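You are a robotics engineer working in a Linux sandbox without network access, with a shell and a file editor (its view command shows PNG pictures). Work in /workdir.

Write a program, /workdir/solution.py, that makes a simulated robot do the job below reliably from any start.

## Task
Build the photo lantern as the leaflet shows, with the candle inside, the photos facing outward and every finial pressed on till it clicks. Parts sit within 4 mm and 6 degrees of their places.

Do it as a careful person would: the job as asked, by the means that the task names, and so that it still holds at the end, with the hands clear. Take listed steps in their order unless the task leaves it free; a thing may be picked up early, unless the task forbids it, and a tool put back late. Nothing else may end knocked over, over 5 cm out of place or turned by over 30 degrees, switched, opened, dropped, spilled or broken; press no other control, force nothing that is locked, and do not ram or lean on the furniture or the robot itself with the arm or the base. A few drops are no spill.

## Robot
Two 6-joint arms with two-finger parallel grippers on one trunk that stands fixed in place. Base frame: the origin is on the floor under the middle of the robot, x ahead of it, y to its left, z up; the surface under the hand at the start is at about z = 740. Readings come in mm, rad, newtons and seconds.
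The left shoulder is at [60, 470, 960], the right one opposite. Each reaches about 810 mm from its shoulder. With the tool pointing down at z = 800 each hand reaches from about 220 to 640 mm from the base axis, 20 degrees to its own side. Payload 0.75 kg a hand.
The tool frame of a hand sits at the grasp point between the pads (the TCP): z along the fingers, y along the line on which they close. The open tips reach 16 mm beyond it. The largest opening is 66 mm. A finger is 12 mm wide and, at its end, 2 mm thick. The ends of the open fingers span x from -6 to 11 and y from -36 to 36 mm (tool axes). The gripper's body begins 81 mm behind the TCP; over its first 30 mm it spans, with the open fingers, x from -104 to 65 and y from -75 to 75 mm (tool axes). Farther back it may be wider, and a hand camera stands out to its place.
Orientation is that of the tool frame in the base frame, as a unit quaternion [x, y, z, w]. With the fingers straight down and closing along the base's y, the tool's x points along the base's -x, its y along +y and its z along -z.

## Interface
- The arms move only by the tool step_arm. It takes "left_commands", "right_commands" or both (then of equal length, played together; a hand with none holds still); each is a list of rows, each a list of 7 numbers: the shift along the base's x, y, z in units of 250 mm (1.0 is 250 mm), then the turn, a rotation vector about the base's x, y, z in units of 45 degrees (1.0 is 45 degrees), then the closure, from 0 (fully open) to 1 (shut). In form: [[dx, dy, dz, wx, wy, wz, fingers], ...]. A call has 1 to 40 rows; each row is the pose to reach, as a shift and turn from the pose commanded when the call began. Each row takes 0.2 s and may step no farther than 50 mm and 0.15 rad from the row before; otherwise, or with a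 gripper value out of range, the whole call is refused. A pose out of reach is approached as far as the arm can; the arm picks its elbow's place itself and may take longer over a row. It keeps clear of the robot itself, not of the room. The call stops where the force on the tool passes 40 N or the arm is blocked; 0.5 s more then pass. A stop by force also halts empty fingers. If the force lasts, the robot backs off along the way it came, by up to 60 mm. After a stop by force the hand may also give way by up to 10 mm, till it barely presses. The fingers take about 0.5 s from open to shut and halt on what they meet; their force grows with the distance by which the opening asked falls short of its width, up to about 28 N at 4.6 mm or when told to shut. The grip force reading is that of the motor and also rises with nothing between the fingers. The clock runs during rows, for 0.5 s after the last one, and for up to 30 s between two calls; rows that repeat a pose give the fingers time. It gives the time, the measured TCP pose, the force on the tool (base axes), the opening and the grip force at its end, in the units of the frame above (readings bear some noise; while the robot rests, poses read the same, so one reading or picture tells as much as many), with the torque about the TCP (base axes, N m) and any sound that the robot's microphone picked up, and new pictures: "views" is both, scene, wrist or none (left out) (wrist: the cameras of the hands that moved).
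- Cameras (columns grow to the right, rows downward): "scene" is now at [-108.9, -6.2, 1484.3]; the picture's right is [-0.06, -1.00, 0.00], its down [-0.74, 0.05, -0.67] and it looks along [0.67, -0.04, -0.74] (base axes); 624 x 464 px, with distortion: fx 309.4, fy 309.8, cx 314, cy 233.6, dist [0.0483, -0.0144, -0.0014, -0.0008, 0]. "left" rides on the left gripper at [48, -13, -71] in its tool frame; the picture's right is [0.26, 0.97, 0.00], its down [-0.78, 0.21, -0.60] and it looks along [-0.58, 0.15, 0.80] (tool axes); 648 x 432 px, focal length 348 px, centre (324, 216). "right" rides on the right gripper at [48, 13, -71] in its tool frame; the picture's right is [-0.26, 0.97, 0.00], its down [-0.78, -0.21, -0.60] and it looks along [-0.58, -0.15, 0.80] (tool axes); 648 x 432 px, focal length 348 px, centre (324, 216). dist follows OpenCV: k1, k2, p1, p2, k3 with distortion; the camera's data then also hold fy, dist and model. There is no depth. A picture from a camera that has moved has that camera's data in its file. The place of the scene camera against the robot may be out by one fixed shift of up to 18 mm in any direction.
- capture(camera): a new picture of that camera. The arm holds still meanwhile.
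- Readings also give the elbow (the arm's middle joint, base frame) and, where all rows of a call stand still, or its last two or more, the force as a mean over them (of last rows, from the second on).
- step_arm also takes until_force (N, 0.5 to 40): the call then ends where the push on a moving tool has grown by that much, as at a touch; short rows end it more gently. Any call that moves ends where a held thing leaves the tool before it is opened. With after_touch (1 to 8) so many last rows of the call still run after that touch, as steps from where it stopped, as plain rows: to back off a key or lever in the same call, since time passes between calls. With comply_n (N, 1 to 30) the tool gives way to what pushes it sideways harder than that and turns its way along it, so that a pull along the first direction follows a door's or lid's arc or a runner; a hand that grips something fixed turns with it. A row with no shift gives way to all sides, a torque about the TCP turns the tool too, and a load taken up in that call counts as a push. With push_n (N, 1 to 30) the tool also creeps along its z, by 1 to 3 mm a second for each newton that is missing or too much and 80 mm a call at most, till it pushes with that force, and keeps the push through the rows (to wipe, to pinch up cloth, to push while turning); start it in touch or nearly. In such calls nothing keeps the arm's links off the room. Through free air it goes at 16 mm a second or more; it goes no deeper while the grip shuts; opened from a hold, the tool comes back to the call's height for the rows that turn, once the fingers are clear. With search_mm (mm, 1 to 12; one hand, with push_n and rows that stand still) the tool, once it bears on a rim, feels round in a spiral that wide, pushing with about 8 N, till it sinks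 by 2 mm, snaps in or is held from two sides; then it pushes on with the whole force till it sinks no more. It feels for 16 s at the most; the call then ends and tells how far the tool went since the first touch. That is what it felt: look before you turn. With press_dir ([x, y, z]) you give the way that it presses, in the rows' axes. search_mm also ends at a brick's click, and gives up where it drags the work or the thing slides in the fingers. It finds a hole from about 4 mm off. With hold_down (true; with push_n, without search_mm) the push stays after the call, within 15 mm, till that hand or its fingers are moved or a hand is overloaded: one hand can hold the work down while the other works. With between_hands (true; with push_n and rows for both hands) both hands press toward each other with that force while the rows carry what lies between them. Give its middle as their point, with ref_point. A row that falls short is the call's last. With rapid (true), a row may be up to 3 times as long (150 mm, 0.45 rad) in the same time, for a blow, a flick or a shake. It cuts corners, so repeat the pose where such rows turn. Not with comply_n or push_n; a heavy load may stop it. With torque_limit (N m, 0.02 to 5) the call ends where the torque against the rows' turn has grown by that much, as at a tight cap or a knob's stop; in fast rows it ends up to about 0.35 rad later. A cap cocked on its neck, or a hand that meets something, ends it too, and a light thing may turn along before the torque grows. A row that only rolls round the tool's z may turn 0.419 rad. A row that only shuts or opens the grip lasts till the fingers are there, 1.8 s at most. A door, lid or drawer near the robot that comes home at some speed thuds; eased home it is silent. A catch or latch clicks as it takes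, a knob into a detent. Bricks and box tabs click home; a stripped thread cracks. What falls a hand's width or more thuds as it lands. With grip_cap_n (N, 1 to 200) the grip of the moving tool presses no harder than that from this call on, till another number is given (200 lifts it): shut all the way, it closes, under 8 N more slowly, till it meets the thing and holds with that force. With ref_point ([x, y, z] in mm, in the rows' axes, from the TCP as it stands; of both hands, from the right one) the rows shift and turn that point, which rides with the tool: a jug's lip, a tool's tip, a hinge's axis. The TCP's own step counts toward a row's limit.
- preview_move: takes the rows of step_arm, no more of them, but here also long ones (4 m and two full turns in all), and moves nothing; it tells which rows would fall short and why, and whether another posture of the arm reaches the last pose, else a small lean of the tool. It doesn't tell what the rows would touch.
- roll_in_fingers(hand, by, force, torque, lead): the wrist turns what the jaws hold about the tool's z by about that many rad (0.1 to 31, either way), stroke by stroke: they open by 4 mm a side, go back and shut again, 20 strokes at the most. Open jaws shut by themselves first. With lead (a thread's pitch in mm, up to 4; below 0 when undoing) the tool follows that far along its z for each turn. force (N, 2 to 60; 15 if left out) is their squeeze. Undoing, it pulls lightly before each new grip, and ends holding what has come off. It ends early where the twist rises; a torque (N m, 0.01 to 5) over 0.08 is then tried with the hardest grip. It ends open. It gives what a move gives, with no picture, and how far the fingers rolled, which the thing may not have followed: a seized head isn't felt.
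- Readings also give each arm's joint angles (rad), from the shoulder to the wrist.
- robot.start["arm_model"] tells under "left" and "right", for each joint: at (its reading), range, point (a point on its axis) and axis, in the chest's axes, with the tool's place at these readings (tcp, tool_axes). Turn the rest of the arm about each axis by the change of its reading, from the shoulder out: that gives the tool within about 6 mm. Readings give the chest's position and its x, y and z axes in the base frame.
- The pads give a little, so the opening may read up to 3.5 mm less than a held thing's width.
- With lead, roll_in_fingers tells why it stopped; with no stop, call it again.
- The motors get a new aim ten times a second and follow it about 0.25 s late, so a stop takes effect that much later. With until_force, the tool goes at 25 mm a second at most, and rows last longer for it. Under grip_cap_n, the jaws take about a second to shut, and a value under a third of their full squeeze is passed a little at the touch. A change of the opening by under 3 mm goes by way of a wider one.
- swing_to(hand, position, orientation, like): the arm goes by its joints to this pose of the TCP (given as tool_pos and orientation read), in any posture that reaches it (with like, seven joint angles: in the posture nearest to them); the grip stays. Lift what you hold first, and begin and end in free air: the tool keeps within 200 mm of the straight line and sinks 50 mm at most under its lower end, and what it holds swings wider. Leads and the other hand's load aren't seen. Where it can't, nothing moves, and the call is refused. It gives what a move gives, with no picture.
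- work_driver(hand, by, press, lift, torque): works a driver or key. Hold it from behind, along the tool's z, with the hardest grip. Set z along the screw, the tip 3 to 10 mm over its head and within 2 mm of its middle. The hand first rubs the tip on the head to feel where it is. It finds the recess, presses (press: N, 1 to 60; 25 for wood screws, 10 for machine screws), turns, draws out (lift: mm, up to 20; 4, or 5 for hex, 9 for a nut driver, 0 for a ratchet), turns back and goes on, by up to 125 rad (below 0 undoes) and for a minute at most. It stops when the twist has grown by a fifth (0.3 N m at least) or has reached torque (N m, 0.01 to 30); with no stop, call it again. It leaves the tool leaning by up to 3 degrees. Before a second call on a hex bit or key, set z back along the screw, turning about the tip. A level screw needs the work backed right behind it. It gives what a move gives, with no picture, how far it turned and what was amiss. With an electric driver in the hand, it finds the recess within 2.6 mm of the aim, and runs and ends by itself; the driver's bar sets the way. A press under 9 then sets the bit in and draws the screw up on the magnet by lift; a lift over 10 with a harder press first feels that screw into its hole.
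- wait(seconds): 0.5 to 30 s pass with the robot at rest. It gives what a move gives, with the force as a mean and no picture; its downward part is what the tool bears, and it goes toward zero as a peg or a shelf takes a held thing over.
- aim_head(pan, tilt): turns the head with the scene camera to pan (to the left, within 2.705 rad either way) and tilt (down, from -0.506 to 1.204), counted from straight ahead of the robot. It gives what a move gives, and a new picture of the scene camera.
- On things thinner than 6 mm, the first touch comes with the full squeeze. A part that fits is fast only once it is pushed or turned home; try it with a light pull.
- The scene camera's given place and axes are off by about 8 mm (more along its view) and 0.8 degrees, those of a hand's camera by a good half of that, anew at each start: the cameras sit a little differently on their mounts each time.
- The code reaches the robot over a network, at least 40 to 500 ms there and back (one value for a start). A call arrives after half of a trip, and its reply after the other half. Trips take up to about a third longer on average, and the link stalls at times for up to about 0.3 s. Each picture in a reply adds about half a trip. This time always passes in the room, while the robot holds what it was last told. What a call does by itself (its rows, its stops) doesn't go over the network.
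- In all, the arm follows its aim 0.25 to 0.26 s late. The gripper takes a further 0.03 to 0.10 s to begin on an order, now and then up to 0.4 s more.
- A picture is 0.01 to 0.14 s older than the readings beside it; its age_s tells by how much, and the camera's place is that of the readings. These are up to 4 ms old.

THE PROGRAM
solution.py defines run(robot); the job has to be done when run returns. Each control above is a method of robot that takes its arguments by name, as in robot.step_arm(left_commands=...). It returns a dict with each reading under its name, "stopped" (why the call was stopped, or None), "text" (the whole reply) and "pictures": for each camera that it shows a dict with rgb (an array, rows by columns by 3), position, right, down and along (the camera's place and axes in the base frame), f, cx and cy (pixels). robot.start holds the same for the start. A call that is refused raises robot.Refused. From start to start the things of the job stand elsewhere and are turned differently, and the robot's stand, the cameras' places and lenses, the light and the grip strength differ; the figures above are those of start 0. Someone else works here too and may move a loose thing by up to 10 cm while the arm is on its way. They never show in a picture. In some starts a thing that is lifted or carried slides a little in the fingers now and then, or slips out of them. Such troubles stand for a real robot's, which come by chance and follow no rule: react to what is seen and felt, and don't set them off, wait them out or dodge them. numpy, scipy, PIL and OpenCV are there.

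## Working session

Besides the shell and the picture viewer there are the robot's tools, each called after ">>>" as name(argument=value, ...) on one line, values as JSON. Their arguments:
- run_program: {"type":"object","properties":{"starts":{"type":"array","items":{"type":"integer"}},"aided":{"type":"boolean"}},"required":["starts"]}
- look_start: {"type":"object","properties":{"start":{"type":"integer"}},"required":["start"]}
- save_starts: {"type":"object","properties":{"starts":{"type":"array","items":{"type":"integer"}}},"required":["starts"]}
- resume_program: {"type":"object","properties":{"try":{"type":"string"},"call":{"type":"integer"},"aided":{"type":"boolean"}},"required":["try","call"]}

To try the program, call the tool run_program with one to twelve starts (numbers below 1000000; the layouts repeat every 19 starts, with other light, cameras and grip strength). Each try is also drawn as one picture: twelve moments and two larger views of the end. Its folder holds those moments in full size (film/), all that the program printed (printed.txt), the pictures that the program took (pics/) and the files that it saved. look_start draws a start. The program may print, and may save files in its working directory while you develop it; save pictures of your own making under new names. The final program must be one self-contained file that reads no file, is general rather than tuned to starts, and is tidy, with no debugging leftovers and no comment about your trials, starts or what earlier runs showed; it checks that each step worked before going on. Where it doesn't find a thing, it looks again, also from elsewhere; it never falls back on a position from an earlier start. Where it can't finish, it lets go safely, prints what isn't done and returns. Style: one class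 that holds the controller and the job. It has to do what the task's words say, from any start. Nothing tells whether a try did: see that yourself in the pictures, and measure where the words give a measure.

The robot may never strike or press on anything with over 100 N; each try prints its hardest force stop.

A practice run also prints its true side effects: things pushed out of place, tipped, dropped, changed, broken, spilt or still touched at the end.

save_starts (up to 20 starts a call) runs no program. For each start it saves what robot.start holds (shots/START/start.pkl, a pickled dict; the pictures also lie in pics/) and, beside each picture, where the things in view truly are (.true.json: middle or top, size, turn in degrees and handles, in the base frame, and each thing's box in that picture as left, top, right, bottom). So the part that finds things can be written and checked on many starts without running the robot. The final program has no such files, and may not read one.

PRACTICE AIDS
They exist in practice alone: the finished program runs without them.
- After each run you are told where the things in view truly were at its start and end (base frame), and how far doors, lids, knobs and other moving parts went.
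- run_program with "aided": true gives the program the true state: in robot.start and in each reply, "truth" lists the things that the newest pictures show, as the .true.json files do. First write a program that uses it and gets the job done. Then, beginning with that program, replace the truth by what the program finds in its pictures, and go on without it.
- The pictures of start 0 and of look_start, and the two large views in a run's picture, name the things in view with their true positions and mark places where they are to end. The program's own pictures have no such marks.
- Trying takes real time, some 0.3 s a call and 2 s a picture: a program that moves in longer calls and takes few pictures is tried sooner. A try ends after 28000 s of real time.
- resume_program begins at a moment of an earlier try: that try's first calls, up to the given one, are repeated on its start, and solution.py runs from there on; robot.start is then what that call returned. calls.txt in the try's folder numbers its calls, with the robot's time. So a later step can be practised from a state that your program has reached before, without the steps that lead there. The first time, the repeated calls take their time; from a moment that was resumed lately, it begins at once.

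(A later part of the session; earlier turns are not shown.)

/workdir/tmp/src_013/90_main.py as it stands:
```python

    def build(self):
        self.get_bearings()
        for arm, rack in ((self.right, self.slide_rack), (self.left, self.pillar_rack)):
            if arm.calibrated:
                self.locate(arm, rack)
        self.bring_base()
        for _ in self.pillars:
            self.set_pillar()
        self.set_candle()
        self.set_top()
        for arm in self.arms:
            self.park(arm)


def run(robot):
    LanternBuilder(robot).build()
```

```bash
cd /workdir && cat src/60_job*  | sed -n 330,620p; cat src/90_main.py
```

```text
        self.travel(arm, self.holding_at(arm, raised(goal, pin + 20)))
        if not self.see_held(arm, self.snap(arm)):
            raise RuntimeError("the top is not seen in the fingers")
        self.hover(arm, raised(goal, pin + 6), 0.45 * DEG)
        if not self.feel_for(arm, place(self.top.grasp), raised(goal, pin), odds(1.5, 1.5), (1.8, 1.8), 9, 4.5, 4):
            self.glide(arm, raised(tool_of(arm), 20), 8, GENTLY)
            self.put_back(arm)
            raise RuntimeError("the top did not go onto the pins")
        self.seat(arm, 4)

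    # ------------------------------------------------------------ slides

    def turn_lantern(self, heading):
        """Turns the lantern on the table by its knob, bearing down on it so that the top is not lifted."""
        arm = self.left
        for _ in range(5):
            angle = wrap(heading - yaw(self.base.pose))
            if abs(angle) < 7 * DEG:
                return
            if self.top.seen_by is None:
                self.locate(arm, self.top)
            angle, top = np.clip(angle, -80 * DEG, 80 * DEG), self.expected(self.top)
            effort, plans = self.judge(arm, KNOB_GRIP.opening, [self.top], lift=40), []
            for tilt in KNOB_GRIP.tilts:
                grasp = grasp_of(KNOB_GRIP, tilt)
                for tools in zip(*(tool_poses(self.top, top @ turn_z(angle * share), grasp) for share in (0, 0.5, 1))):
                    cost = max(map(effort, tools)) + tilt / 12
                    plans.append(SimpleNamespace(cost=cost, arm=arm, grasp=grasp, tool=tools[0], grip=KNOB_GRIP))
            plan = min(plans, key=lambda plan: plan.cost)
            if plan.cost == np.inf:
                raise RuntimeError("the lantern's knob is out of reach")
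            self.take_hold(self.top, plan)
            top, start, slack = levelled(self.top.pose), tool_of(arm), np.sign(angle) * 5 * DEG
            drift = np.clip((self.work_spot - place(top)) * (1, 1, 0), -4 * abs(angle), 4 * abs(angle))
            self.glide(arm, shift(drift) @ top @ turn_z(angle + slack) @ inverse(top) @ start, 16, -2.5 * UP)
            self.relax(arm)
            self.settle(self.top, levelled(tool_of(arm) @ inverse(start) @ top) @ turn_z(-slack))
            self.set_fingers(arm, KNOB_GRIP.opening)
            self.glide(arm, raised(tool_of(arm), 45), 14)
            if not self.find(self.snap(arm), self.top, 12):
                self.locate(arm, self.top)
        raise RuntimeError("the lantern does not turn")

    def turn_back(self):
        self.turn_lantern(self.first_heading)

    def take_post(self, seat):
        """Puts the left hand's camera where it sees the face of a slide that the right hand brings to a seat."""
        goal, grasp = self.expected(self.base) @ seat, self.right.held.grasp
        hand = carry(goal @ inverse(grasp), self.body(self.right))
        poses = self.viewpoints(self.left, self.base, (350, 380, 410), (25, 18, 32), (15, 0, 30, -15), (0,), 30, place(goal), [hand + 130 * UP])
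        if not poses:
            raise RuntimeError("the left hand finds no place to watch from")
        self.set_fingers(self.left, OPENING)
        self.travel(self.left, poses[0])

    def watch(self, slide, plate):
        """The left camera's view of a slide at the lantern, set right by one of the plates."""
        view, tool = self.snap(self.left), tool_of(self.right)
        view.hidden = cover(view, [carry(tool, finger(self.right.opening, side)) for side in (1, -1)], 4)
        found = find_plate(view, plate.model, plate.pose, spread([5, 5, 3], [0.6, 0.6, 1.5]), self.blind(view, plate))
        if found.share > 0.65 and found.count >= 25:
            view.pose = plate.pose @ inverse(found.pose) @ view.pose
        ledge = carry(self.base.pose @ slide.goal @ shift(0, -8, SLIDE_BODY), block(100, 16, -TOP_HEIGHT, 0))
        view.hidden = cover(view, [ledge], 0)
        return view

    def check_slide(self, slide):
        """Sees from the left hand's post whether a slide has sunk into the base's slot."""
        view, goal, slot = self.watch(slide, self.top), self.base.pose @ slide.goal, shift(0, 0, SLIDE_BODY)
        view.hidden = cover(view, [carry(goal, block(80, 12, 0, SLOT_DEPTH + 8))], 0)
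        poses = [goal @ slot @ turn_y(swivel * DEG) @ shift(0, 0, lift) @ inverse(slot) for swivel in range(-6, 7) for lift in range(10)]
        start = best_match(view, alone(slide.model), np.array(poses), None, 3)[0]
        found = fit(view, slide.model, goal, spread([1, 0.5, 5], [1.5, 3, 0.7], goal, -SLIDE_BODY * UP), None, start)
        if found.share < 0.6:
            return self.inspect(self.right, slide)
        miss = gap(goal, found.pose)
        self.note_seat(slide, found.pose, miss[2] < 2.3 and np.hypot(*miss[3:5]) < 2 * DEG)

    def is_threaded(self, part):
        """Whether a part is a slide that hangs in the top's slot."""
        if part not in self.slides or part.goal is None:
            return False
        pose = inverse(self.base.pose @ part.goal) @ part.pose
        return pose[2, 3] < SLIDE_BODY - 5 and np.hypot(*carry(pose, (SLIDE_BODY - pose[2, 3]) * UP)[:2]) < 15

    def thread_slide(self, arm):
        """Puts the held slide into the top's slot: first the near corner, then the rest of its foot."""
        slide, corner, slant, chance = arm.held, shift(SLIDE_WIDTH / 2, 0, 0), turn_y(5 * DEG), odds(0.5, 0.5)
        for _ in range(5):
            self.bring(arm, self.expected(self.base) @ slide.goal, SLIDE_BODY + 22, self.top)
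            mouth = raised(levelled(self.base.pose) @ slide.goal, SLIDE_BODY) @ shift(SLOT_LENGTH / 2 - 3.5, 0, 0)
            self.hover(arm, raised(mouth, 8) @ slant @ inverse(corner), 0.7 * DEG)
            view = self.snap(arm)
            self.find(view, self.top, 6)
            if not self.see_held(arm, view, self.watch(slide, self.top)):
                continue
            mouth = raised(levelled(self.base.pose) @ slide.goal, SLIDE_BODY) @ shift(SLOT_LENGTH / 2 - 3.5, 0, 0)
            if self.feel_for(arm, place(slide.grasp @ corner), mouth, chance, (2.5, 0.65), 4, 2, 3):
                attitude = shift(-place(slide.pose @ corner)) @ tool_of(arm)
                path = [joints_for(arm, shift(carry(mouth, (along, 0, -down))) @ attitude)
                        for along, down in ((1.5, 3.5), (3, 3.5), (4, 3.5), (4.5, 4), (4.5, 5), (4.5, 7), (4.5, 9), (4, 11), (3.5, 13), (3.5, 13))]
                self.drive(arm, path, GENTLY)
                if carry(inverse(mouth), place(slide.pose @ corner))[2] < -8.5:
                    return
            self.glide(arm, raised(tool_of(arm), 25), 8, GENTLY)
        raise RuntimeError(f"the {slide.name} did not go into the top's slot")

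    def lower_slide(self, arm):
        """Lowers the threaded slide between the pillars till its foot is just over the base's slot; returns that pose."""
        slide = arm.held
        mouth = levelled(self.base.pose @ slide.goal, self.base.pose[2, 3] + BASE_HEIGHT)
        if slide.pose[2, 3] > mouth[2, 3] + 85:
            self.glide(arm, self.holding_at(arm, raised(mouth, 85)), 5, GENTLY)
        self.glide(arm, self.holding_at(arm, raised(mouth, max(self.shortfall(arm), 1) + 5)), 8, GENTLY)
        doubt = spread([1.5, 0.5, 1.5], [slide.grip.rock / 2, 1.5, 0.5], slide.pose, (slide.pose[2, 3] - self.top.pose[2, 3]) * UP)
        found = fit(self.watch(slide, self.base), slide.model, slide.pose, doubt)
        if found.share > 0.45:
            slide.pose, slide.grasp = found.pose, inverse(tool_of(arm)) @ found.pose
        return mouth

    def shortfall(self, arm):
        """How high over the base the held slide's foot must stay, for the fingertips to keep off the top."""
        tips = carry(inverse(arm.held.grasp), finger(arm.opening, 1))[:, 2].min()
        return max(-SLOT_DEPTH, SLIDE_BODY - SLOT_DEPTH - tips + 2)

    def drop_slide(self, arm):
        """Lets the slide go just over the base's slot, as the fingers that reach down over its tab can't follow it."""
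        slide, mouth = arm.held, self.lower_slide(arm)
        for slack in (0.4, 0.5, 0.6, 0.8, 1.0, 1.2):
            miss = carry(inverse(mouth), self.land(arm, place(slide.grasp), place(mouth) + max(self.shortfall(arm), 1) * UP, 0))
            if abs(miss[0]) < 1.3 * slack and abs(miss[1]) < 1.3 * slack:
                break
        self.let_go(arm)

    def guide_slide(self, arm):
        """Feels for the base's slot with a slide that is held by the end of its tab, and seats it."""
        slide, chance = arm.held, odds(0.4, 0.7)
        for _ in range(5):
            mouth = self.lower_slide(arm)
            if self.feel_for(arm, place(slide.grasp), mouth, chance, (0.9, 1.4), 4, 2, 3, 0):
                self.push_home(arm, raised(mouth, self.shortfall(arm)), 0)
                return self.let_go(arm)
            self.glide(arm, self.holding_at(arm, raised(mouth, 20)), 8, GENTLY)
        raise RuntimeError(f"the {slide.name} did not go into the base's slot")

    def set_slide(self):
        """Turns the next seat to the side where the right hand holds a slide with its photo outward, and drops one in.

        A slide that stands in the lantern but not in the base's slot is taken again, and guided in.
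        """
        arm, centre = self.right, place(self.base.pose)
        count = sum(map(self.is_home, self.slides))
        astray = [slide for slide in self.slides if slide is arm.held or (slide.holder is self.base and not self.is_home(slide))]
        seat = astray[0].goal if astray else SLIDE_SEATS[(round((np.pi - self.first_heading) / SIXTH - 0.5) + count) % 6]
        if not self.is_threaded(arm.held):
            ahead = bearing("right", centre) + np.arcsin(SLOT_CIRCLE / apart(shoulder("right"), centre))
            self.turn_lantern(ahead + np.pi - yaw(seat))
        slides = [slide for slide in self.family(self.slide_rack)[1:] if slide.model.colour == SLIDE_ORDER[count]]
        slides.sort(key=lambda slide: slide.seat[1, 3])
        if astray:
            self.fetch(astray[:1], [seat], TAB_GRIP, [arm], 25, 11)
        else:
            self.fetch(slides, [seat], SLIDE_GRIP, [arm], SLIDE_BODY + 12)
        self.take_post(seat)
        if not self.is_threaded(arm.held):
            self.thread_slide(arm)
        slide = arm.held
        if self.shortfall(arm) > -2.5:
            self.drop_slide(arm)
        else:
            self.guide_slide(arm)
        self.check_slide(slide)

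    # ------------------------------------------------------------ finials

    def next_finial(self, loose):
        """The finial and the free pin to go on with, and the effort: the pins hardest to reach come first."""
        def remoteness(seat):
            return max(apart(shoulder(arm.name), place(self.base.pose @ seat)) for arm in self.arms)

        options = []
        for seat in sorted(self.free_seats(FINIAL_SEATS, self.right), key=remoteness, reverse=True):
            plans = [self.plan(self.arms, finial, FINIAL_GRIP, self.expected(self.base) @ seat, lift=35) for finial in loose]
            options += [(plan.cost if plan else np.inf, finial, seat) for plan, finial in zip(plans, loose)]
            if min(option[0] for option in options) < 5.5:
                break
        return min(options, key=lambda option: option[0])

    def set_finial(self):
        """Presses a finial onto a free pin till it clicks; one that stands far off is first brought nearer."""
        loose = [part for part in self.finials if not self.is_home(part)]
        if any(part.pose is None for part in loose):
            self.survey()
        if all(part.pose is None for part in loose):
            self.search(loose[0])
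        loose, seat = [part for part in loose if part.pose is not None], None
        if all(part.grasp is None and part.holder is None for part in loose):
            effort, finial, seat = self.next_finial(loose)
            if effort > 5.5 and finial.spot < (3 if effort == np.inf else 1):
                taker = self.nearest_arm(self.base.pose @ seat)
                self.put_aside(finial, FINIAL_GRIP, [LANTERN + place(self.base.pose)], taker if effort == np.inf else None)
                finial.spot += 1
                return
            loose = [finial]
        arm = self.fetch(loose, [seat], FINIAL_GRIP, None, 35)
        self.sink_in(arm, self.top, PILLAR_LENGTH - PILLAR_SHOULDER - TOP_HEIGHT, (0.8, 0.8), (1.8, 1.8), 1.2 * DEG, 3)
        self.seat(arm, 10)

    def fasten_finial(self):
        """Presses the finials that stand highest on their pins again, one by one, till one of them clicks."""
        count, heights = self.snapped, []
        for finial in self.finials:
            plan = self.plan(self.arms, finial, FINIAL_GRIP, finial.pose, lift=0)
            if plan:
                self.make_way(plan.arm)
                self.travel(plan.arm, raised(plan.tool, 40))
                heights.append((self.inspect(plan.arm, finial), finial, plan))
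        for force in (10, 16):
            for _, finial, plan in sorted(heights, key=lambda entry: -entry[0]):
                if not self.is_home(finial) or self.snapped > count:
                    return
                self.pick(finial, plan, 0)
                self.seat(plan.arm, force)
        if self.snapped <= count:
            raise RuntimeError("no finial clicks")

    # ------------------------------------------------------------ the whole job

    def recover(self):
        """Gets the hands clear and finds out anew where things are; a threaded slide is not pulled out."""
        for arm in self.arms:
            if not arm.parked:
                self.relax(arm)
            if arm.held and arm.held.goal is None:
                self.put_back(arm)
        if self.is_threaded(self.right.held):
            return
        self.survey()
        for part in self.parts:
            part.seen_by = None
        for part in self.family(self.base)[1:]:
            if not self.is_home(part):
                arm = self.nearest_arm(part.pose)
                self.locate(arm, self.top if self.is_home(self.top) else self.base)
                self.inspect(arm, part)

    def steps_left(self):
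        """What is still to do, in the leaflet's order, each with the step that takes it further."""
        def astray(*parts):
            return sum(not self.is_home(part) for part in parts)

        turned = self.first_heading is not None and abs(wrap(yaw(self.base.pose) - self.first_heading)) > 7 * DEG
        loose = 6 - astray(*self.finials) - self.snapped
        steps = [(not self.oriented, "finding the parts", self.get_bearings),
                 (self.work_spot is None, "placing the base", self.bring_base),
                 (astray(*self.pillars), f"{astray(*self.pillars)} of the pillars", self.set_pillar),
                 (astray(self.candle), "the candle", self.set_candle),
                 (astray(self.top), "the top", self.set_top),
                 (astray(*self.slides), f"{astray(*self.slides)} of the slides", self.set_slide),
                 (turned and astray(*self.finials) == 6, "turning the lantern back", self.turn_back),
                 (astray(*self.finials), f"{astray(*self.finials)} of the finials", self.set_finial),
                 (loose > 0, f"clicking {loose} of the finials on", self.fasten_finial)]
        return [(what, step) for due, what, step in steps if due]

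    def attempt(self, step, *arguments):
        """Runs a step and tells whether it got through."""
        try:
            step(*arguments)
        except Exception as trouble:
            print(f"Trouble: {trouble}")
            return False
        return True

    def build(self):
        troubles = 0
        while self.steps_left() and troubles < 6:
            worked = (not troubles or self.attempt(self.recover)) and self.attempt(self.steps_left()[0][1])
            troubles = 0 if worked else troubles + 1
        for arm in self.arms:
            if arm.held and not self.attempt(self.put_back, arm):
                self.attempt(self.set_fingers, arm, OPENING)
            self.attempt(self.park, arm)
        left = [what for what, _ in self.steps_left()]
        print("Not done: " + ", ".join(left) if left else "The lantern is built.")


def run(robot):
    LanternBuilder(robot).build()
```

```bash
cd /workdir && cat dev/trace.py; cat tmp/sv4.py; cat tmp/rp.py; cat tmp/ed1.py
```

```text
# ---- development hooks
import sys, io, pickle, time, traceback, os
np.set_printoptions(linewidth=200, suppress=True, precision=1)
_D = SimpleNamespace(n=0, pics=0, calls=0, view=None, im=None, b=None, t0=time.time(), f=open('trace.txt', 'w'), rec=[], marks={}, note='')
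def _log(*a, show=False):
    print('[%d/%d]' % (_D.calls, _D.pics), *a, file=_D.f, flush=True)
    if show: print('[%d/%d]' % (_D.calls, _D.pics), *a)
def _g(x): return x * np.r_[1, 1, 1, [1 / DEG] * 3]
def _flush():
    if _D.im is not None:
        im = _D.im if _D.im.shape[0] != 432 else _D.im[::-1, ::-1].copy()
        cv2.putText(im, '%d %s' % (_D.n, _D.note), (4, 16), 0, .5, (0, 255, 255), 1); cv2.imwrite('v%03d.jpg' % _D.n, im, [1, 88]); _D.im = None
_mv = make_view
def make_view(p, pose=None):
    _flush(); v = _mv(p, pose); _D.n = _D.pics; _D.view = v; _D.im = np.clip(v.rgb[..., ::-1], 0, 255).astype(np.uint8).copy(); _D.note = ''; return v
_fit = fit
def fit(view, model, guess, doubt, *a, **k):
    r = _fit(view, model, guess, doubt, *a, **k); _D.last = r
    if view is _D.view and _D.im is not None and hasattr(r, 'pixels'):
        for u, ok in zip(r.pixels, r.agree): cv2.circle(_D.im, (int(round(u[0])), int(round(u[1]))), 0 if ok else 1, (0, 255, 0) if ok else (0, 0, 255), -1)
        _D.note += ' %s %.2f' % (model.colour, r.share)
    _log('   fit', model.colour, 'share %.2f n %d' % (r.share, r.count), _g(gap(guess, r.pose)), 'at', place(r.pose))
    return r
_cal = calibrate
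def calibrate(s, e):
    r = _cal(s, e); _log('   cal max res %.1f' % np.abs(r[1]).max()); return r
def _consts():
    c = {n: v for n, v in globals().items() if n.isupper() and not n.startswith('_') and isinstance(v, (SimpleNamespace, np.ndarray))}
    for n, v in list(globals().items()):
        if n.isupper() and isinstance(v, (list, dict)): c.update({(n, k): x for k, x in (v.items() if isinstance(v, dict) else enumerate(v)) if isinstance(x, (SimpleNamespace, np.ndarray))})
    return c
class _P(pickle.Pickler):
    ids = {id(v): n for n, v in _consts().items()}
    def persistent_id(s, o): return repr(s.ids[id(o)]) if id(o) in s.ids else None
class _U(pickle.Unpickler):
    def persistent_load(s, n): return _consts()[eval(n)]
def _state():
    f = io.BytesIO(); _P(f).dump({k: v for k, v in vars(_D.b).items() if k not in ('robot', 'reply')}); return f.getvalue()
class _R:
    def __init__(s, r): s.r = r; s.start = r.start; s.Refused = r.Refused
    def __getattr__(s, name):
        def f(**k):
            rec = dict(name=name, k=k, stack=[fr.name for fr in traceback.extract_stack()[-22:-1] if fr.name != 'g'])
            if _D.b is not None:
                rec['aim'] = [a.aim.copy() for a in _D.b.arms]
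                if name == 'capture': rec['state'] = _state()
            _D.calls += 1; o = getattr(s.r, name)(**k)
            if name in ('capture', 'aim_head'): _D.pics += 1
            rec['pic'] = _D.pics; rec['o'] = {a: b for a, b in o.items() if a != 'pictures'}; _D.rec.append(rec)
            rec['cams'] = {c: {a: b for a, b in p.items() if a != 'rgb'} for c, p in (o.get('pictures') or {}).items()}
            odd = {k: v for k, v in o.items() if k not in s.start and k not in ('taken', 'truth') and 'joints allow' not in k and 'mean force' not in k}
            if o['stopped'] or odd: _log('!!', name, o['stopped'], odd)
            return o
        return f
def _wrap(name, show=False, after=None):
    f = getattr(LanternBuilder, name)
    def g(self, *a, **k):
        d = lambda x: getattr(x, 'name', None) or (place(x) if getattr(x, 'shape', 0) == (4, 4) else x if isinstance(x, (int, float)) or getattr(x, 'shape', 0) == (3,) else '.')
        if not after: _log(name, *map(d, a), show=show)
        r = f(self, *a, **k)
        if after: _log(name, *map(d, a), '->', *after(self, r, *a), show=show)
        return r
    g.__name__ = name; setattr(LanternBuilder, name, g)
_miss = lambda s, r, arm, goal, *a: (_g(gap(tool_of(arm), goal)), 'F', np.array(s.reply[arm.name + '_contact_force']))
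for _n in ('glide', 'travel', 'align'): _wrap(_n, after=_miss)
_wrap('land', after=lambda s, r, arm, p, goal, *a: (carry(inverse(_D.mouth), r) * (-1, -1, 1), 'miss', turn_z(-yaw(tool_of(arm)))[:3, :3] @ (r - goal) * (-1, -1, 1),))
_ff = LanternBuilder.feel_for
def _feel(self, arm, point, mouth, *a):
    _D.mouth = mouth; return _ff(self, arm, point, mouth, *a)
LanternBuilder.feel_for = _feel
_wrap('descend', after=lambda s, r, arm, *a: (carry(inverse(_D.mouth), r) * (-1, -1, 1), 'q3 %.2f' % arm.joints[2]))
_dr = LanternBuilder.drive
def _drive(self, arm, path, force=None):
    _dr(self, arm, path, force)
    if force is not None and force[2] < -2: _log('press', -force[2], _g(gap(tool_of(arm), tool_of(arm, path[-1]))), 'F', np.array(self.reply[arm.name + '_contact_force']))
LanternBuilder.drive = _drive
_wrap('watch', after=lambda s, r, *a: (_g(gap(np.eye(4), inverse(s.base.pose @ s.right.held.goal) @ s.right.held.pose)),))
_wrap('work_way', after=lambda s, r, *a: (r[0], r[4], r[-1], [round(apart(shoulder(h), r[-1])) for h in SIDE]))
_att = LanternBuilder.attempt
def _attempt(self, step, *a):
    _D.marks[_D.calls] = _state(); _log('STEP', step.__name__, 'clock', getattr(self, 'reply', {}).get('clock'), 'real %.0f' % (time.time() - _D.t0))
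    def g(*a):
        try: step(*a)
        except Exception as e:
            _log('TROUBLE', repr(e), [f.name for f in traceback.extract_tb(e.__traceback__) if f.name != 'g'])
            if not isinstance(e, RuntimeError): _log(traceback.format_exc())
            raise
    return _att(self, g, *a)
LanternBuilder.attempt = _attempt
_wrap('set_fingers', after=lambda s, r, arm, *a: (arm.opening,))
for _n in ('feel_for', 'find', 'see_held', 'see_foot'): _wrap(_n, after=lambda s, r, *a: (r,))
_wrap('push_home', after=lambda s, r, arm, goal, *a: (arm.held.clicked, arm.held.pose[2, 3] - goal[2, 3], s.snapped))
_wrap('inspect', after=lambda s, r, arm, part: (s.is_home(part), _g(gap(s.base.pose @ part.goal, _D.last.pose)), _D.last.pose[2, 3] - (s.base.pose @ part.goal)[2, 3]))
_wrap('plan', after=lambda s, r, *a: (r and (r.arm.name, round(r.cost, 2), 'tilt %.0f' % ((np.pi - lean(r.tool)) / DEG), joints_for(r.arm, r.tool), r.end is not None and joints_for(r.arm, r.end)),))
_wrap('survey', after=lambda s, r: ([(p.name, p.model.colour, None if p.pose is None else place(p.pose)[:2].round().tolist()) for p in s.parts if p not in s.pillars],))
for _n in [n for n in vars(LanternBuilder) if n.startswith(('set_', 'put_', 'slide_', 'bring_', 'turn_', 'learn', 'locate', 'pick', 'let_go', 'check', 'thread', 'lower', 'take_', 'search', 'make_sure', 'drop_', 'guide_', 'fasten_', 'stir', 'recover')) and n != 'set_fingers']: _wrap(_n)
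def run(robot):
    b = _D.b = LanternBuilder(_R(robot))
    if '_RESUME' in globals():
        import base64, zlib; vars(b).update(_U(io.BytesIO(zlib.decompress(base64.b64decode(_RESUME)))).load()); _D.calls = _CALL
    try: b.build()
    except Exception:
        _log(traceback.format_exc()); _log(traceback.format_exc(limit=-1), show=True)
    _flush(); pickle.dump(dict(rec=_D.rec, marks=_D.marks, end=_state(), start={a: b for a, b in robot.start.items() if a != 'pictures'}), open('rec.pkl', 'wb'))
    _log('end real %.0f s, clock %s' % (time.time() - _D.t0, b.reply['clock']), show=True)
exec(open('/workdir/tmp/rp.py').read())
rows=[]
for R in runs('017'):
    seen={}
    for k,i in enumerate(R.caps[:-2]):
        r=R.rec[i]
        if 'thread_slide' in r['stack'] and 'bring' in r['stack'] and 'watch' in R.rec[R.caps[k+2]]['stack']:
            b,arm,v=R.view(i); p=arm.held
            if p.name in seen: continue
            seen[p.name]=1; p.grip=SLIDE_GRIP; g0=p.grasp.copy(); t0=time.time(); ok1=b.see_held(arm,v); g1=p.grasp.copy()
            j,l=R.caps[k+1],R.caps[k+2]
            b,arm,v=R.view(j); p=arm.held; p.grasp=g1; p.pose=tool_of(arm)@g1; b.find(v,b.top,6)
            b.robot=SimpleNamespace(capture=lambda camera:dict(pictures={camera:R.picture(l)})); w=b.watch(p,b.top)
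            _f=fit; sh=[]
            def fit(*a,**k):
                r=_f(*a,**k); sh.append(round(float(r.share),2)); return r
            ok=b.see_held(arm,v,w); fit=_f
            T=R.rec[l]['o']['truth']; c=carry(p.pose,(0,0,63.5)); G=tool_of(arm)@g0
            e=min((e for e in T if 'slide' in e['name']),key=lambda e:np.linalg.norm(e['centre']-c)); t=[e for e in T if e['name']=='lantern top'][0]
            off=np.array(t['centre'])-carry(b.top.pose,(0,0,13)); d=p.pose[:3,:3].T@(e['centre']-off-c); rows.append(d)
            f=lambda g:(G[:3,:3].T@gap(G,tool_of(arm)@g)[3:]/DEG).round(1)
            ft=lambda g:(G[:3,:3].T@gap(G,tool_of(arm)@g)[:3])
            if len(sys.argv)>1 or np.abs(d).max()>2 or min(sh[-2:])<.7: print(R.name[-2:],p.name[-1],'own',f(g1),'both',f(p.grasp),'foot change',(ft(p.grasp)-ft(g1)).round(1),'err',d.round(1),'tilt %.1f true %d'%(lean(p.pose)/DEG,e['tilt']),sh,'%.1fs'%(time.time()-t0))
print(np.mean(rows,0),np.std(rows,0))
# replay helpers: exec this; gives S (namespace of current solution+trace), Run(name)
import pickle,glob,sys,io,os,json,time
os.chdir('/workdir/tmp')
src=''.join(open(f).read() for f in sorted(glob.glob('/workdir/src/*.py')))
exec(src)
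tr=open('/workdir/dev/trace.py').read()
exec(tr[tr.index('def _consts'):tr.index('def _state')])
_ld=open('/workdir/tmp/load.py').read()
exec(_ld[_ld.index('def draw'):_ld.index('RUNS=')]); exec(_ld[_ld.index('def crop'):])
os.chdir('/workdir')
np.set_printoptions(linewidth=220,suppress=True,precision=2)
def gd(x): return x*np.r_[1,1,1,[1/DEG]*3]
def reading(o,h):
    T=shift(o[h+'_tool_pos']); T[:3,:3]=Rotation.from_quat(o[h+'_orientation']).as_matrix(); return T
class Run:
    def __init__(s,name):
        s.name=name; s.d=pickle.load(open(f'/workdir/runs/{name}/rec.pkl','rb')); s.rec=s.d['rec']
        fs=sorted((f for f in glob.glob(f'/workdir/runs/{name}/pics/*.png')),key=lambda f:int(os.path.basename(f).split('_')[0]))
        s.files=[f for f in fs if not os.path.basename(f).startswith('000_')]
        s.caps=[i for i,r in enumerate(s.rec) if r['name']=='capture']
    def picture(s,i):
        r=s.rec[i]; cam=r['k']['camera']; f=s.files[r['pic']-1]; assert cam in f,(f,cam)
        return dict(r['cams'][cam],rgb=cv2.imread(f)[...,::-1].copy())
    def builder(s,i=None,state=None):
        b=LanternBuilder.__new__(LanternBuilder); vars(b).update(_U(io.BytesIO(state or s.rec[i]['state'])).load())
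        b.robot=SimpleNamespace(capture=lambda camera:dict(pictures={camera:s.picture(i)})); return b
    def view(s,i):
        b=s.builder(i); arm=b.left if s.rec[i]['k']['camera']=='left' else b.right
        return b,arm,b.snap(arm)
def runs(n): return [Run(os.path.basename(f)) for f in sorted(glob.glob(f'/workdir/runs/{n}_*')) if os.path.exists(f+'/rec.pkl')]
import re
def sub(f,a,b,n=1):
    p='/workdir/src/'+f+'.py'; s=open(p).read(); assert s.count(a)>=1,(f,a); assert n!=1 or s.count(a)==1,(f,a,s.count(a)); open(p,'w').write(s.replace(a,b))
def setdef(f,name,new,indent='    '):
    p='/workdir/src/'+f+'.py'; s=open(p).read()
    m=re.search(r'^%sdef %s\(.*?(?=\n\n+(?:%s)?(?:def |# -|[A-Zc@])|\Z)'%(indent,name,indent),s,re.S|re.M)
    # the body ends where a line of the same or less indent follows
    lines=s[m.start():].split('\n'); k=1
    while k<len(lines) and (not lines[k].strip() or lines[k].startswith(indent+' ')): k+=1
    while not lines[k-1].strip(): k-=1
    old='\n'.join(lines[:k]); open(p,'w').write(s.replace(old,new.strip('\n')) if new.strip() else s.replace(old+'\n\n',''))
```

```bash
cd /workdir && cat src/40_control*; sed -n '/^def spread/,/^def match/p' src/30_vision.py
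```

```text
# ---------------------------------------------------------------- the job

def new_part(name, model, holder=None, seat=None):
    """A part stands free at its pose, or has a seat in a holder, or is held with a grasp (its pose in the tool)."""
    return SimpleNamespace(name=name, model=model, pose=None, holder=holder, seat=seat, grasp=None, grip=None,
                           goal=None, end=None, seen_by=None, spot=0, origin=None, clicked=False)


def new_grip(width, opening, height, reach, tilts, spin=0.0, drop=0.0, back=0.0, short=0.0, rock=0.6):
    """A way to hold a part: the pads lie at a height on it, reach beyond the TCP, and the tool leans by one of tilts.

    For each degree beyond the first tilt they lie lower by drop, so that the hand's camera still sees the part's foot,
    and nearer to the arm by back. The fingers bring the part to its goal, or to short above it.
    It can tip between the pads by about rock degrees.
    """
    return SimpleNamespace(width=width, opening=opening, height=height, reach=reach, tilts=tilts, spin=spin, drop=drop, back=back,
                           short=short, rock=rock)


GENTLY = np.zeros(3)
PILLAR_GRIP = new_grip(12, 27, 80, 4, (10, 6, 14, 18, 22, 26, 30), drop=1.5)
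CANDLE_GRIP = new_grip(41, 57, CANDLE_BODY - 9, 9, (5, 0, 10, 15, 22, 30, 38, 45, 52))
KNOB_GRIP = new_grip(38, 56, TOP_HEIGHT + 11, 9, (0, 5, 10, 15))
SLIDE_GRIP = new_grip(8, 22, SLIDE_LENGTH - 6, 1, (18, 14, 22, 26, 30, 34, 38, 41, 44, 47, 50, 53), np.pi, drop=0.1, short=12, rock=2.0)
TAB_GRIP = new_grip(8, 22, SLIDE_LENGTH - 4, 10, SLIDE_GRIP.tilts, np.pi, back=0.4)
FINIAL_GRIP = new_grip(18, 30, 10, 11, (20, 10, 0, 28, 35, 42, 46, 50, 52), drop=-0.05, back=0.05)


def grasp_of(grip, tilt):
    """The pose of a held part in the tool frame."""
    pads = grip.height * UP - (grip.drop * UP + grip.back * level(grip.spin)) * max(0, tilt - grip.tilts[0])
    return inverse(pointing(pads, grip.spin, tilt * DEG) @ shift(-PAD_MIDDLE, 0, -grip.reach))


SPOTS = np.stack(np.meshgrid(*[np.arange(-8, 8.1, 0.2)] * 2), -1)


def odds(*doubt):
    """How likely a hole is to lie at each of the spots round where it is expected."""
    distance = ((SPOTS / doubt) ** 2).sum(2)
    return np.exp(-distance / 2) + 0.02 * np.exp(-distance / 12.5)


def turned_alike(part, pose):
    """The poses in which a part looks as it does in this one."""
    return [pose @ turn_z(2 * np.pi * k / part.model.symmetry) for k in range(part.model.symmetry)]


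def tool_poses(part, pose, grasp):
    return [alike @ inverse(grasp) for alike in turned_alike(part, pose)]


def nearest(poses, pose):
    return min(poses, key=lambda other: np.linalg.norm(gap(pose, other)[3:]))


class LanternBuilder:
    """Drives the two arms, keeps track of the parts and builds the lantern."""

    def __init__(self, robot):
        self.robot, self.snapped = robot, 0
        self.left, self.right = self.arms = [
            SimpleNamespace(name=hand, errors=np.zeros(15), skew=np.zeros(3), skews=[], way=np.zeros(6), closure=0.0,
                            held=None, parked=False, calibrated=False) for hand in SIDE]
        self.note(robot.start)
        for arm in self.arms:
            self.note_picture(arm, robot.start["pictures"][arm.name])
            arm.aim = arm.joints + sag(arm.joints)[0]
        self.base, self.top, self.candle = new_part("base", BASE), new_part("top", TOP), new_part("candle", CANDLE)
        self.leaflet = new_part("leaflet", LEAFLET)
        self.pillar_rack, self.slide_rack = new_part("pillar rack", PILLAR_RACK), new_part("slide rack", SLIDE_RACK)
        self.pillars = [new_part(f"pillar {k + 1}", PILLAR, self.pillar_rack, seat) for k, seat in enumerate(PILLAR_PLACES)]
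        self.slides = [new_part(f"slide {k + 1}", ANY_SLIDE, self.slide_rack, seat) for k, seat in enumerate(SLIDE_PLACES)]
        self.finials = [new_part(f"finial {k + 1}", FINIAL) for k in range(6)]
        self.parts = [self.base, self.top, self.candle, self.leaflet, self.pillar_rack, self.slide_rack,
                      *self.pillars, *self.slides, *self.finials]
        self.sightings, self.empty_spots = [], []
        self.scene_shift = np.zeros(3)
        self.mat = self.work_spot = self.first_heading = None
        self.oriented = False

    # ------------------------------------------------------------ moving

    def note(self, reply):
        """Takes in the arms' readings."""
        for arm in self.arms:
            arm.reading = shift(reply[arm.name + "_tool_pos"])
            arm.reading[:3, :3] = Rotation.from_quat(reply[arm.name + "_orientation"]).as_matrix()
            arm.joints = backward(arm.name, shift(arm.skew) @ arm.reading)
            arm.opening = reply[arm.name + "_opening"]
            if arm.held:
                arm.held.pose = tool_of(arm) @ arm.held.grasp
        self.listen(reply)

    def listen(self, reply):
        """Counts the finials that are fast: one snaps as it clicks on, and pops as it comes loose."""
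        heard = str(reply.get("heard"))
        clicks = heard.count("snap") + heard.count("click")
        self.snapped += clicks - heard.count("pop")
        for arm in self.arms:
            if arm.held and clicks:
                arm.held.clicked = True

    def note_picture(self, arm, picture):
        """Takes in a hand camera's place, which is finer than the tool's reading and shows how far that is off."""
        tool = given_pose(picture) @ inverse(MOUNTS[arm.name])
        arm.skews.append(place(tool) - place(arm.reading))
        arm.skew, arm.joints = np.median(arm.skews, 0), backward(arm.name, tool)

    def command(self, arm, aims):
        """Orders the joints to one aim after another; returns why the arm stopped short, if it did."""
        arm.parked = False
        first = gap(forward(arm.name, arm.aim), forward(arm.name, aims[0]))
        count = int(max(np.linalg.norm(first[:3]) / 40, np.linalg.norm(first[3:]) / 0.12))
        aims = [arm.aim + (aims[0] - arm.aim) * (k + 1) / (count + 1) for k in range(count)] + list(aims)
        for batch in np.array_split(aims, range(len(aims) % 28 or 28, len(aims), 28)):
            steps = [gap(forward(arm.name, arm.aim), forward(arm.name, aim)) for aim in batch]
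            rows = [[*map(float, step / np.repeat([250, 45 * DEG], 3)), arm.closure] for step in steps]
            self.reply = self.robot.step_arm(**{arm.name + "_commands": rows})
            self.note(self.reply)
            arm.aim = batch[-1].copy()
            trouble = self.reply["stopped"] or next((key for key in self.reply if "out of reach" in key), None)
            if trouble:
                arm.aim, arm.way = arm.joints + sag(arm.joints)[0], np.zeros(6)
            if arm.held and arm.opening < arm.held.grip.width - 4.5:
                self.lose(arm)
            if trouble:
                return trouble
        return None

    def lose(self, arm):
        """Opens the fingers that a part has slipped from; it is taken to be where it came from, at its goal or on the table."""
        part, (holder, pose) = arm.held, arm.held.origin
        arm.held = part.grasp = part.seen_by = None
        if part.goal is not None and apart(place(part.pose), place(self.base.pose @ part.goal)) < 15:
            part.holder, part.seat = self.base, part.goal.copy()
        elif apart(place(part.pose), place(pose)) < 25:
            part.holder, part.pose = holder, pose
        part.pose = self.expected(part)
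        self.set_fingers(arm, part.grip.opening)
        raise RuntimeError(f"the {part.name} slipped out of the fingers")

    def drive(self, arm, path, force=None):
        """Follows joint angles, leading each joint by its sag. With a force, the fingertips push so hard on the way.

        Without one, the way is through free air, and the arm learns from its miss.
        """
        aims, start, last = [], arm.joints, arm.joints
        for joints in path:
            arm.way = np.clip(arm.way + (joints - last) / 1e-3, -1, 1)
            weight, friction = sag(joints)
            aims.append(joints + weight + arm.way * friction + (0 if force is None else strain(arm.name, joints, 12 * UP, force)))
            last = joints
        trouble = self.command(arm, aims)
        if force is None:
            if trouble:
                raise RuntimeError(f"the {arm.name} arm was stopped on its way ({trouble})")
            arm.aim -= 0.6 * (np.abs(last - start) > 0.015) * np.clip(last - arm.joints, -0.02, 0.02)

    def glide(self, arm, goal, pace=25.0, force=None):
        """Moves the tool in a straight line, by about pace a row."""
        self.drive(arm, paced(arm, straight(arm, tool_of(arm), goal, pace)), force)

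    def travel(self, arm, goal):
        """Moves the tool to a pose by the lowest way that is clear of everything."""
        start, points = tool_of(arm), self.body(arm, loaded=True)
        wide, tight = self.ground(16), self.ground(2)
        ways = []
        for height in np.arange(min(start[2, 3], goal[2, 3]), max(start[2, 3], goal[2, 3], 1110), 20.0):
            up = straight(arm, start, raised(start, max(height - start[2, 3], 0)))
            down = straight(arm, raised(goal, max(height - goal[2, 3], 0)), goal)
            across = [up[-1] + (down[0] - up[-1]) * share for share in np.linspace(0, 1, 30)]
            room = min([headroom(wide, carry(tool_of(arm, joints), points)) - 12 for joints in across]
                       + [headroom(tight, carry(tool_of(arm, joints), points)) + 5 for joints in up[1:] + down[:-1]])
            ways.append((room, up + down))
            if room > 0:
                break
        self.drive(arm, paced(arm, max(ways, key=lambda way: way[0])[1]))

    def park(self, arm):
        """Takes an arm out of the other's way and out of the head's view."""
        if not arm.parked:
            self.travel(arm, pointing(shoulder(arm.name) + (240, 0, 120), 0, 0))
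            arm.parked = True

    def nearest_arm(self, pose):
        return min(self.arms, key=lambda arm: apart(shoulder(arm.name), place(pose)))

    def make_way(self, arm):
        self.park(self.right if arm is self.left else self.left)

    def align(self, arm, goal, within=0.8, angle=0.4 * DEG, tries=3):
        """Brings the tool closely to a pose: every joint steps back, upward, and comes in again from the same side."""
        for _ in range(tries):
            miss = gap(tool_of(arm), goal)
            if np.linalg.norm(miss[:3]) < within and np.linalg.norm(miss[3:]) < angle:
                return
            end = joints_for(arm, goal)
            back = joints_for(arm, raised(goal, 7)) - end
            back = np.where(back > 0, 1, -1) * np.maximum(np.abs(back), 0.016)
            back[[0, 3, 5]] = -0.012, 0.02, 0.02
            self.drive(arm, [end + back * share for share in (1, 1, 0.7, 0.45, 0.25, 0.1, 0.03, 0, 0)], GENTLY)
            arm.aim -= 0.6 * np.clip(end - arm.joints, -0.02, 0.02)

    def land(self, arm, point, goal, swing=0.012):
        """With the wrist still, brings a point of the tool to a goal from above and from one side; returns where it is."""
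        joints = arm.joints.copy()
        for _ in range(3):
            moves = np.linalg.inv(slopes(arm.name, joints + arm.errors[:6], point)[:, :3])
            joints[:3] += moves @ (goal - carry(tool_of(arm, joints), point))
        down = moves @ -UP
        weight, friction = (share[:3] for share in sag(joints))
        side = 1.0 if swing else np.clip((joints[0] - arm.joints[0]) / 1e-3, -1, 1)
        way = np.r_[side, np.sign(down[1:])]
        rows = [(7, 1, -1)] * 4 + [(6, 0.6, 1), (4.8, 0.33, 1), (3.6, 0.16, 1), (2.4, 0.06, 1), (1.3, 0, 1), (0.5, 0, 1)] + [(0, 0, 1)] * 2
        aims = [np.r_[joints[:3] + weight - down * height - (swing * back, 0, 0) + way * friction * (sign if swing else 1, sign, sign),
                      arm.aim[3:]] for height, back, sign in rows]
        aims[0][0] = aims[1][0] = arm.aim[0]
        if not self.command(arm, aims):
            arm.way[:3] = way
            arm.aim[:3] -= 0.35 * np.clip(joints - arm.joints, -0.008, 0.008)[:3] * (swing > 0, 1, 1)
        return carry(tool_of(arm), point)

    def descend(self, arm, point, depth):
        """Goes on straight down after a landing, with the waist at rest; returns where the point got to."""
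        down = np.r_[np.linalg.solve(slopes(arm.name, arm.joints + arm.errors[:6], point)[:, :3], -UP), 0, 0, 0]
        start = arm.aim - np.eye(6)[0] * arm.way * sag(arm.joints)[1]
        arm.way[0] = 0
        self.command(arm, [start + down * sunk_by for sunk_by in np.r_[np.arange(1.0, depth, 1.3), depth, depth]])
        return carry(tool_of(arm), point)

    def stir(self, arm, pose, radius):
        """Moves the tool in small circles about a pose while it presses lightly, to free what sticks."""
        circle = [shift(radius * level(angle)) @ pose for angle in np.arange(0, 4 * np.pi, SIXTH / 2)]
        self.drive(arm, [joints_for(arm, step) for step in (*circle, pose, pose)], -radius * UP)

    def feel_for(self, arm, point, mouth, chance, catch, depth, sure, taps, swing=0.012):
        """Taps by a depth where a hole most likely is, till a point of the tool sinks in by sure.

        A tap finds the hole from as far as catch, along mouth's x and y; one that fails lowers the chance there.
        """
        for _ in range(taps):
            gain = cv2.GaussianBlur(chance, (0, 0), catch[0] / 0.3, sigmaY=catch[1] / 0.3)
            spot = SPOTS.reshape(-1, 2)[gain.argmax()]
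            for least in (0.7, 0.7, 0.6, 0.45, 0.3, 0.0):
                landing = carry(inverse(mouth), self.land(arm, point, carry(mouth, (*spot, 2.5)), swing))
                if gain.flat[np.linalg.norm(SPOTS - landing[:2], axis=2).argmin()] >= least * gain.max():
                    break
            sunk_by = -carry(inverse(mouth), self.descend(arm, point, landing[2] + depth))[2]
            if 0.2 * depth < sunk_by < sure:
                sunk_by = -carry(inverse(mouth), self.descend(arm, point, depth))[2]
            if 0.4 * depth < sunk_by < sure:
                self.stir(arm, shift(carry(mouth, (0, 0, -sure - 3)) - carry(tool_of(arm), point)) @ tool_of(arm), 1.5)
                sunk_by = -carry(inverse(mouth) @ tool_of(arm), point)[2]
            if sunk_by >= sure:
                return True
            chance *= 1 - 0.8 * np.exp(-(((SPOTS - landing[:2]) / catch) ** 2).sum(2) ** 2)
        return False

    def relax(self, arm):
        """Lets the joints stand without pressing on anything."""
        arm.way = np.zeros(6)
        self.command(arm, [arm.joints + sag(arm.joints)[0]] * 2)

    def set_fingers(self, arm, opening):
        arm.closure = float(np.clip(1 - opening / OPENING, 0, 1))
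        parked = arm.parked
        self.command(arm, [arm.aim] * 2)
        arm.parked = parked

    # ------------------------------------------------------------ choosing poses

    def solids(self, skip=()):
        return [corners for part in self.parts if part.pose is not None and part.grasp is None and part not in skip
                for corners in solids_of(part.model, part.pose)]

    def ground(self, margin, skip=(), extra=()):
        return height_map(self.solids(skip) + list(extra), margin)

    def body(self, arm, opening=None, loaded=False):
        """Points on a hand, and on what it holds, in its tool frame."""
        points = hand_points(arm.name, max(arm.opening, OPENING * (1 - arm.closure)) if opening is None else opening)
        return np.concatenate([points, carry(arm.held.grasp, bulk(arm.held.model))]) if loaded and arm.held else points

    def judge(self, arm, opening, skip=(), extra=(), margins=(3, 10), lift=25.0, care=0.0):
        """A function that tells how awkward a tool pose is: infinite if out of reach or if the hand hits something.

        Care counts against a stretched arm, whose moves are less exact.
        """
        points = self.body(arm, opening)
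        tight, wide = (self.ground(margin, skip, extra) for margin in margins)

        def effort(pose):
            q = joints_for(arm, pose)
            if not reachable(arm, q) or joints_for(arm, raised(pose, lift))[2] < 0.38:
                return np.inf
            world = carry(pose, points)
            if headroom(tight, world) < 0.5:
                return np.inf
            return (abs(q[3]) + 0.35 * abs(q[5]) + 2 * max(0, 0.95 - q[2]) + 2 * max(0, 0.7 - q[4])
                    + 20 * max(0, 0.62 - q[2]) + 40 * max(0, q[1] - 1.17) + care * max(0, 1.2 - q[2]) + 0.8 * (headroom(wide, world) < 0.5))
        return effort

    def viewpoints(self, arm, part, distances, tilts, swings, rolls=(0,), margin=24, point=None, extra=()):
        """The clear poses from which a hand's camera has a part between the fingers, the easiest first."""
        effort = self.judge(arm, OPENING, (), extra, (margin, margin + 10), 0)
        others = self.ground(6, self.family(part))
        if point is None:
            point = carry(part.pose, (0, 0, part.model.solids[0][:, 2].max() * (1.0 if part.model.rims is not None else 0.5)))
            point[2] += 25 * (part in (self.pillar_rack, self.slide_rack))
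        sight, poses = np.array([0, -0.253, 0.967]), []
        for distance, tilt, swing, roll in product(distances, tilts, swings, rolls):
            attitude = pointing((0, 0, 0), bearing(arm.name, point) + swing * DEG, tilt * DEG, roll * DEG)
            camera = attitude @ true_mount(arm.name, arm.errors)
            pose = shift(point - carry(camera, sight * distance)) @ attitude
            cost = effort(pose) + (distance - distances[0]) / 60 + abs(tilt - tilts[0]) / 25
            if cost < np.inf and effort(raised(pose, -15)) < np.inf:
                ray = carry(pose @ true_mount(arm.name, arm.errors), np.outer(np.arange(0, distance, 5), sight))
                poses.append((cost + 4 * (headroom(others, ray) < 0), pose))
        return [pose for _, pose in sorted(poses, key=lambda entry: entry[0])]

    def easiest(self, effort, part, pose, grasp):
        """The least effort with which a part can be held at a pose, however turned, and the tool's pose for it."""
        return min(((effort(tool), tool) for tool in tool_poses(part, pose, grasp)), key=lambda entry: entry[0])

    def plan(self, arms, part, grip, goal=None, extra=(), lift=25.0):
        """The arm, the grasp and the tool pose with which a part is best taken, and brought to a goal; or None.

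        The extra solids stand at the goal or, without one, at the part.
        """
        plans = []
        for arm in arms:
            effort = self.judge(arm, grip.opening, [part], extra if goal is None else ())
            at_goal = self.judge(arm, grip.opening, [part], extra, (1, 8), lift - grip.short, 4.0)
            for tilt in grip.tilts:
                grasp = grasp_of(grip, tilt)
                cost, tool = self.easiest(effort, part, self.expected(part), grasp)
                more, end = (0.0, None) if cost == np.inf or goal is None else self.easiest(at_goal, part, raised(goal, grip.short), grasp)
                cost += more + abs(tilt - grip.tilts[0]) / 12 + 0.5 * ((part.holder or part).seen_by != arm.name)
                plans.append(SimpleNamespace(cost=cost, arm=arm, grasp=grasp, tool=tool, end=end, grip=grip))
        best = min(plans, key=lambda plan: plan.cost)
        return best if best.cost < np.inf else None
def spread(shifts, turns, axes=None, lever=(0, 0, 0)):
    """A pose's covariance from its doubt along and about three axes that meet a lever's length before its origin."""
    frame = np.kron(np.eye(2), np.eye(3) if axes is None else axes[:3, :3])
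    frame[:3, 3:] = np.cross(frame[3:, 3:].T, lever).T
    return frame @ np.diag(np.r_[np.broadcast_to(shifts, 3), np.broadcast_to(turns, 3) * DEG] ** 2) @ frame.T


def fit(view, model, guess, doubt, hidden=None, start=None, reaches=(8, 5, 3, 2, 1.5, 1.5)):
    """Moves a part's edges onto those in the picture, weighed against a guess and its covariance."""
    pose, prior = (guess if start is None else start), np.linalg.inv(doubt)
    hidden = cover(view, []) if hidden is None else hidden
    result = SimpleNamespace(pose=pose, doubt=doubt, share=0.0, count=0, seen=0)
    for reach in reaches:
        points, normals = outline(view, model, pose)
        pixels = project(view, carry(pose, points))
        shown = (sample(hidden, pixels, 1) == 0) & (sample(hidden, pixels + 3 * normals, 1) == 0)
        if shown.sum() < 8:
            return result
        points, normals, pixels = points[shown], normals[shown], pixels[shown]
        offsets, good = find_edges(view, model, pixels, normals, reach)
        targets = pixels + normals * offsets[:, None]
        scale = max(0.45, reach / 4)
        for _ in range(4):
            world = carry(pose, points)
            local = carry(inverse(view.pose), world)
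            misses = ((targets - project(view, world)) * normals).sum(1)
            slopes = np.c_[normals, -(normals * local[:, :2]).sum(1) / local[:, 2]] * (view.f / local[:, 2:]) @ view.pose[:3, :3].T
            jacobian = np.c_[slopes, np.cross(world - place(pose), slopes)]
            weights = good / (1 + (misses / scale) ** 2) ** 2 / scale ** 2 * min(1.0, 80 / len(points))
            information = jacobian.T @ (jacobian * weights[:, None]) + prior
            pose = nudged(pose, np.linalg.solve(information, jacobian.T @ (weights * misses) + prior @ gap(pose, guess)))
        agree = good & (np.abs(misses) < 1.0)
        result = SimpleNamespace(pose=pose, doubt=np.linalg.inv(information), share=agree.mean(), count=int(agree.sum()),
                                 seen=len(points), pixels=targets, agree=agree, misses=misses, points=points)
    return result


def fit_all(views, model, guess, doubt, start=None):
    """Fits a part in one view after another, each time building on what the ones before have shown."""
    shares = []
    for view in views:
        found = fit(view, model, guess, doubt, None, start)
        guess, doubt = found.pose, found.doubt + doubt / 100
        shares.append(found.share)
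    found.share = min(shares)
    return found


def poses_around(pose, span, step, turns=(0.0,), lifts=(0.0,)):
    """Poses on a level grid round a pose, each also turned about the upright and lifted."""
    line = np.arange(-np.floor(span / step), np.floor(span / step) + 1) * step
    spots = np.array([(x, y, z) for x in line for y in line for z in lifts if np.hypot(x, y) <= span + 1e-6])
    return poses_at(place(pose) + spots, [turn_z(angle) @ pose for angle in turns])


def poses_at(spots, attitudes):
    poses = np.tile(np.array(attitudes), (len(spots), 1, 1))
    poses[:, :3, 3] = np.repeat(spots, len(attitudes), axis=0)
    return poses


def match(view, group, poses, hidden=None, depth=2.5):
```

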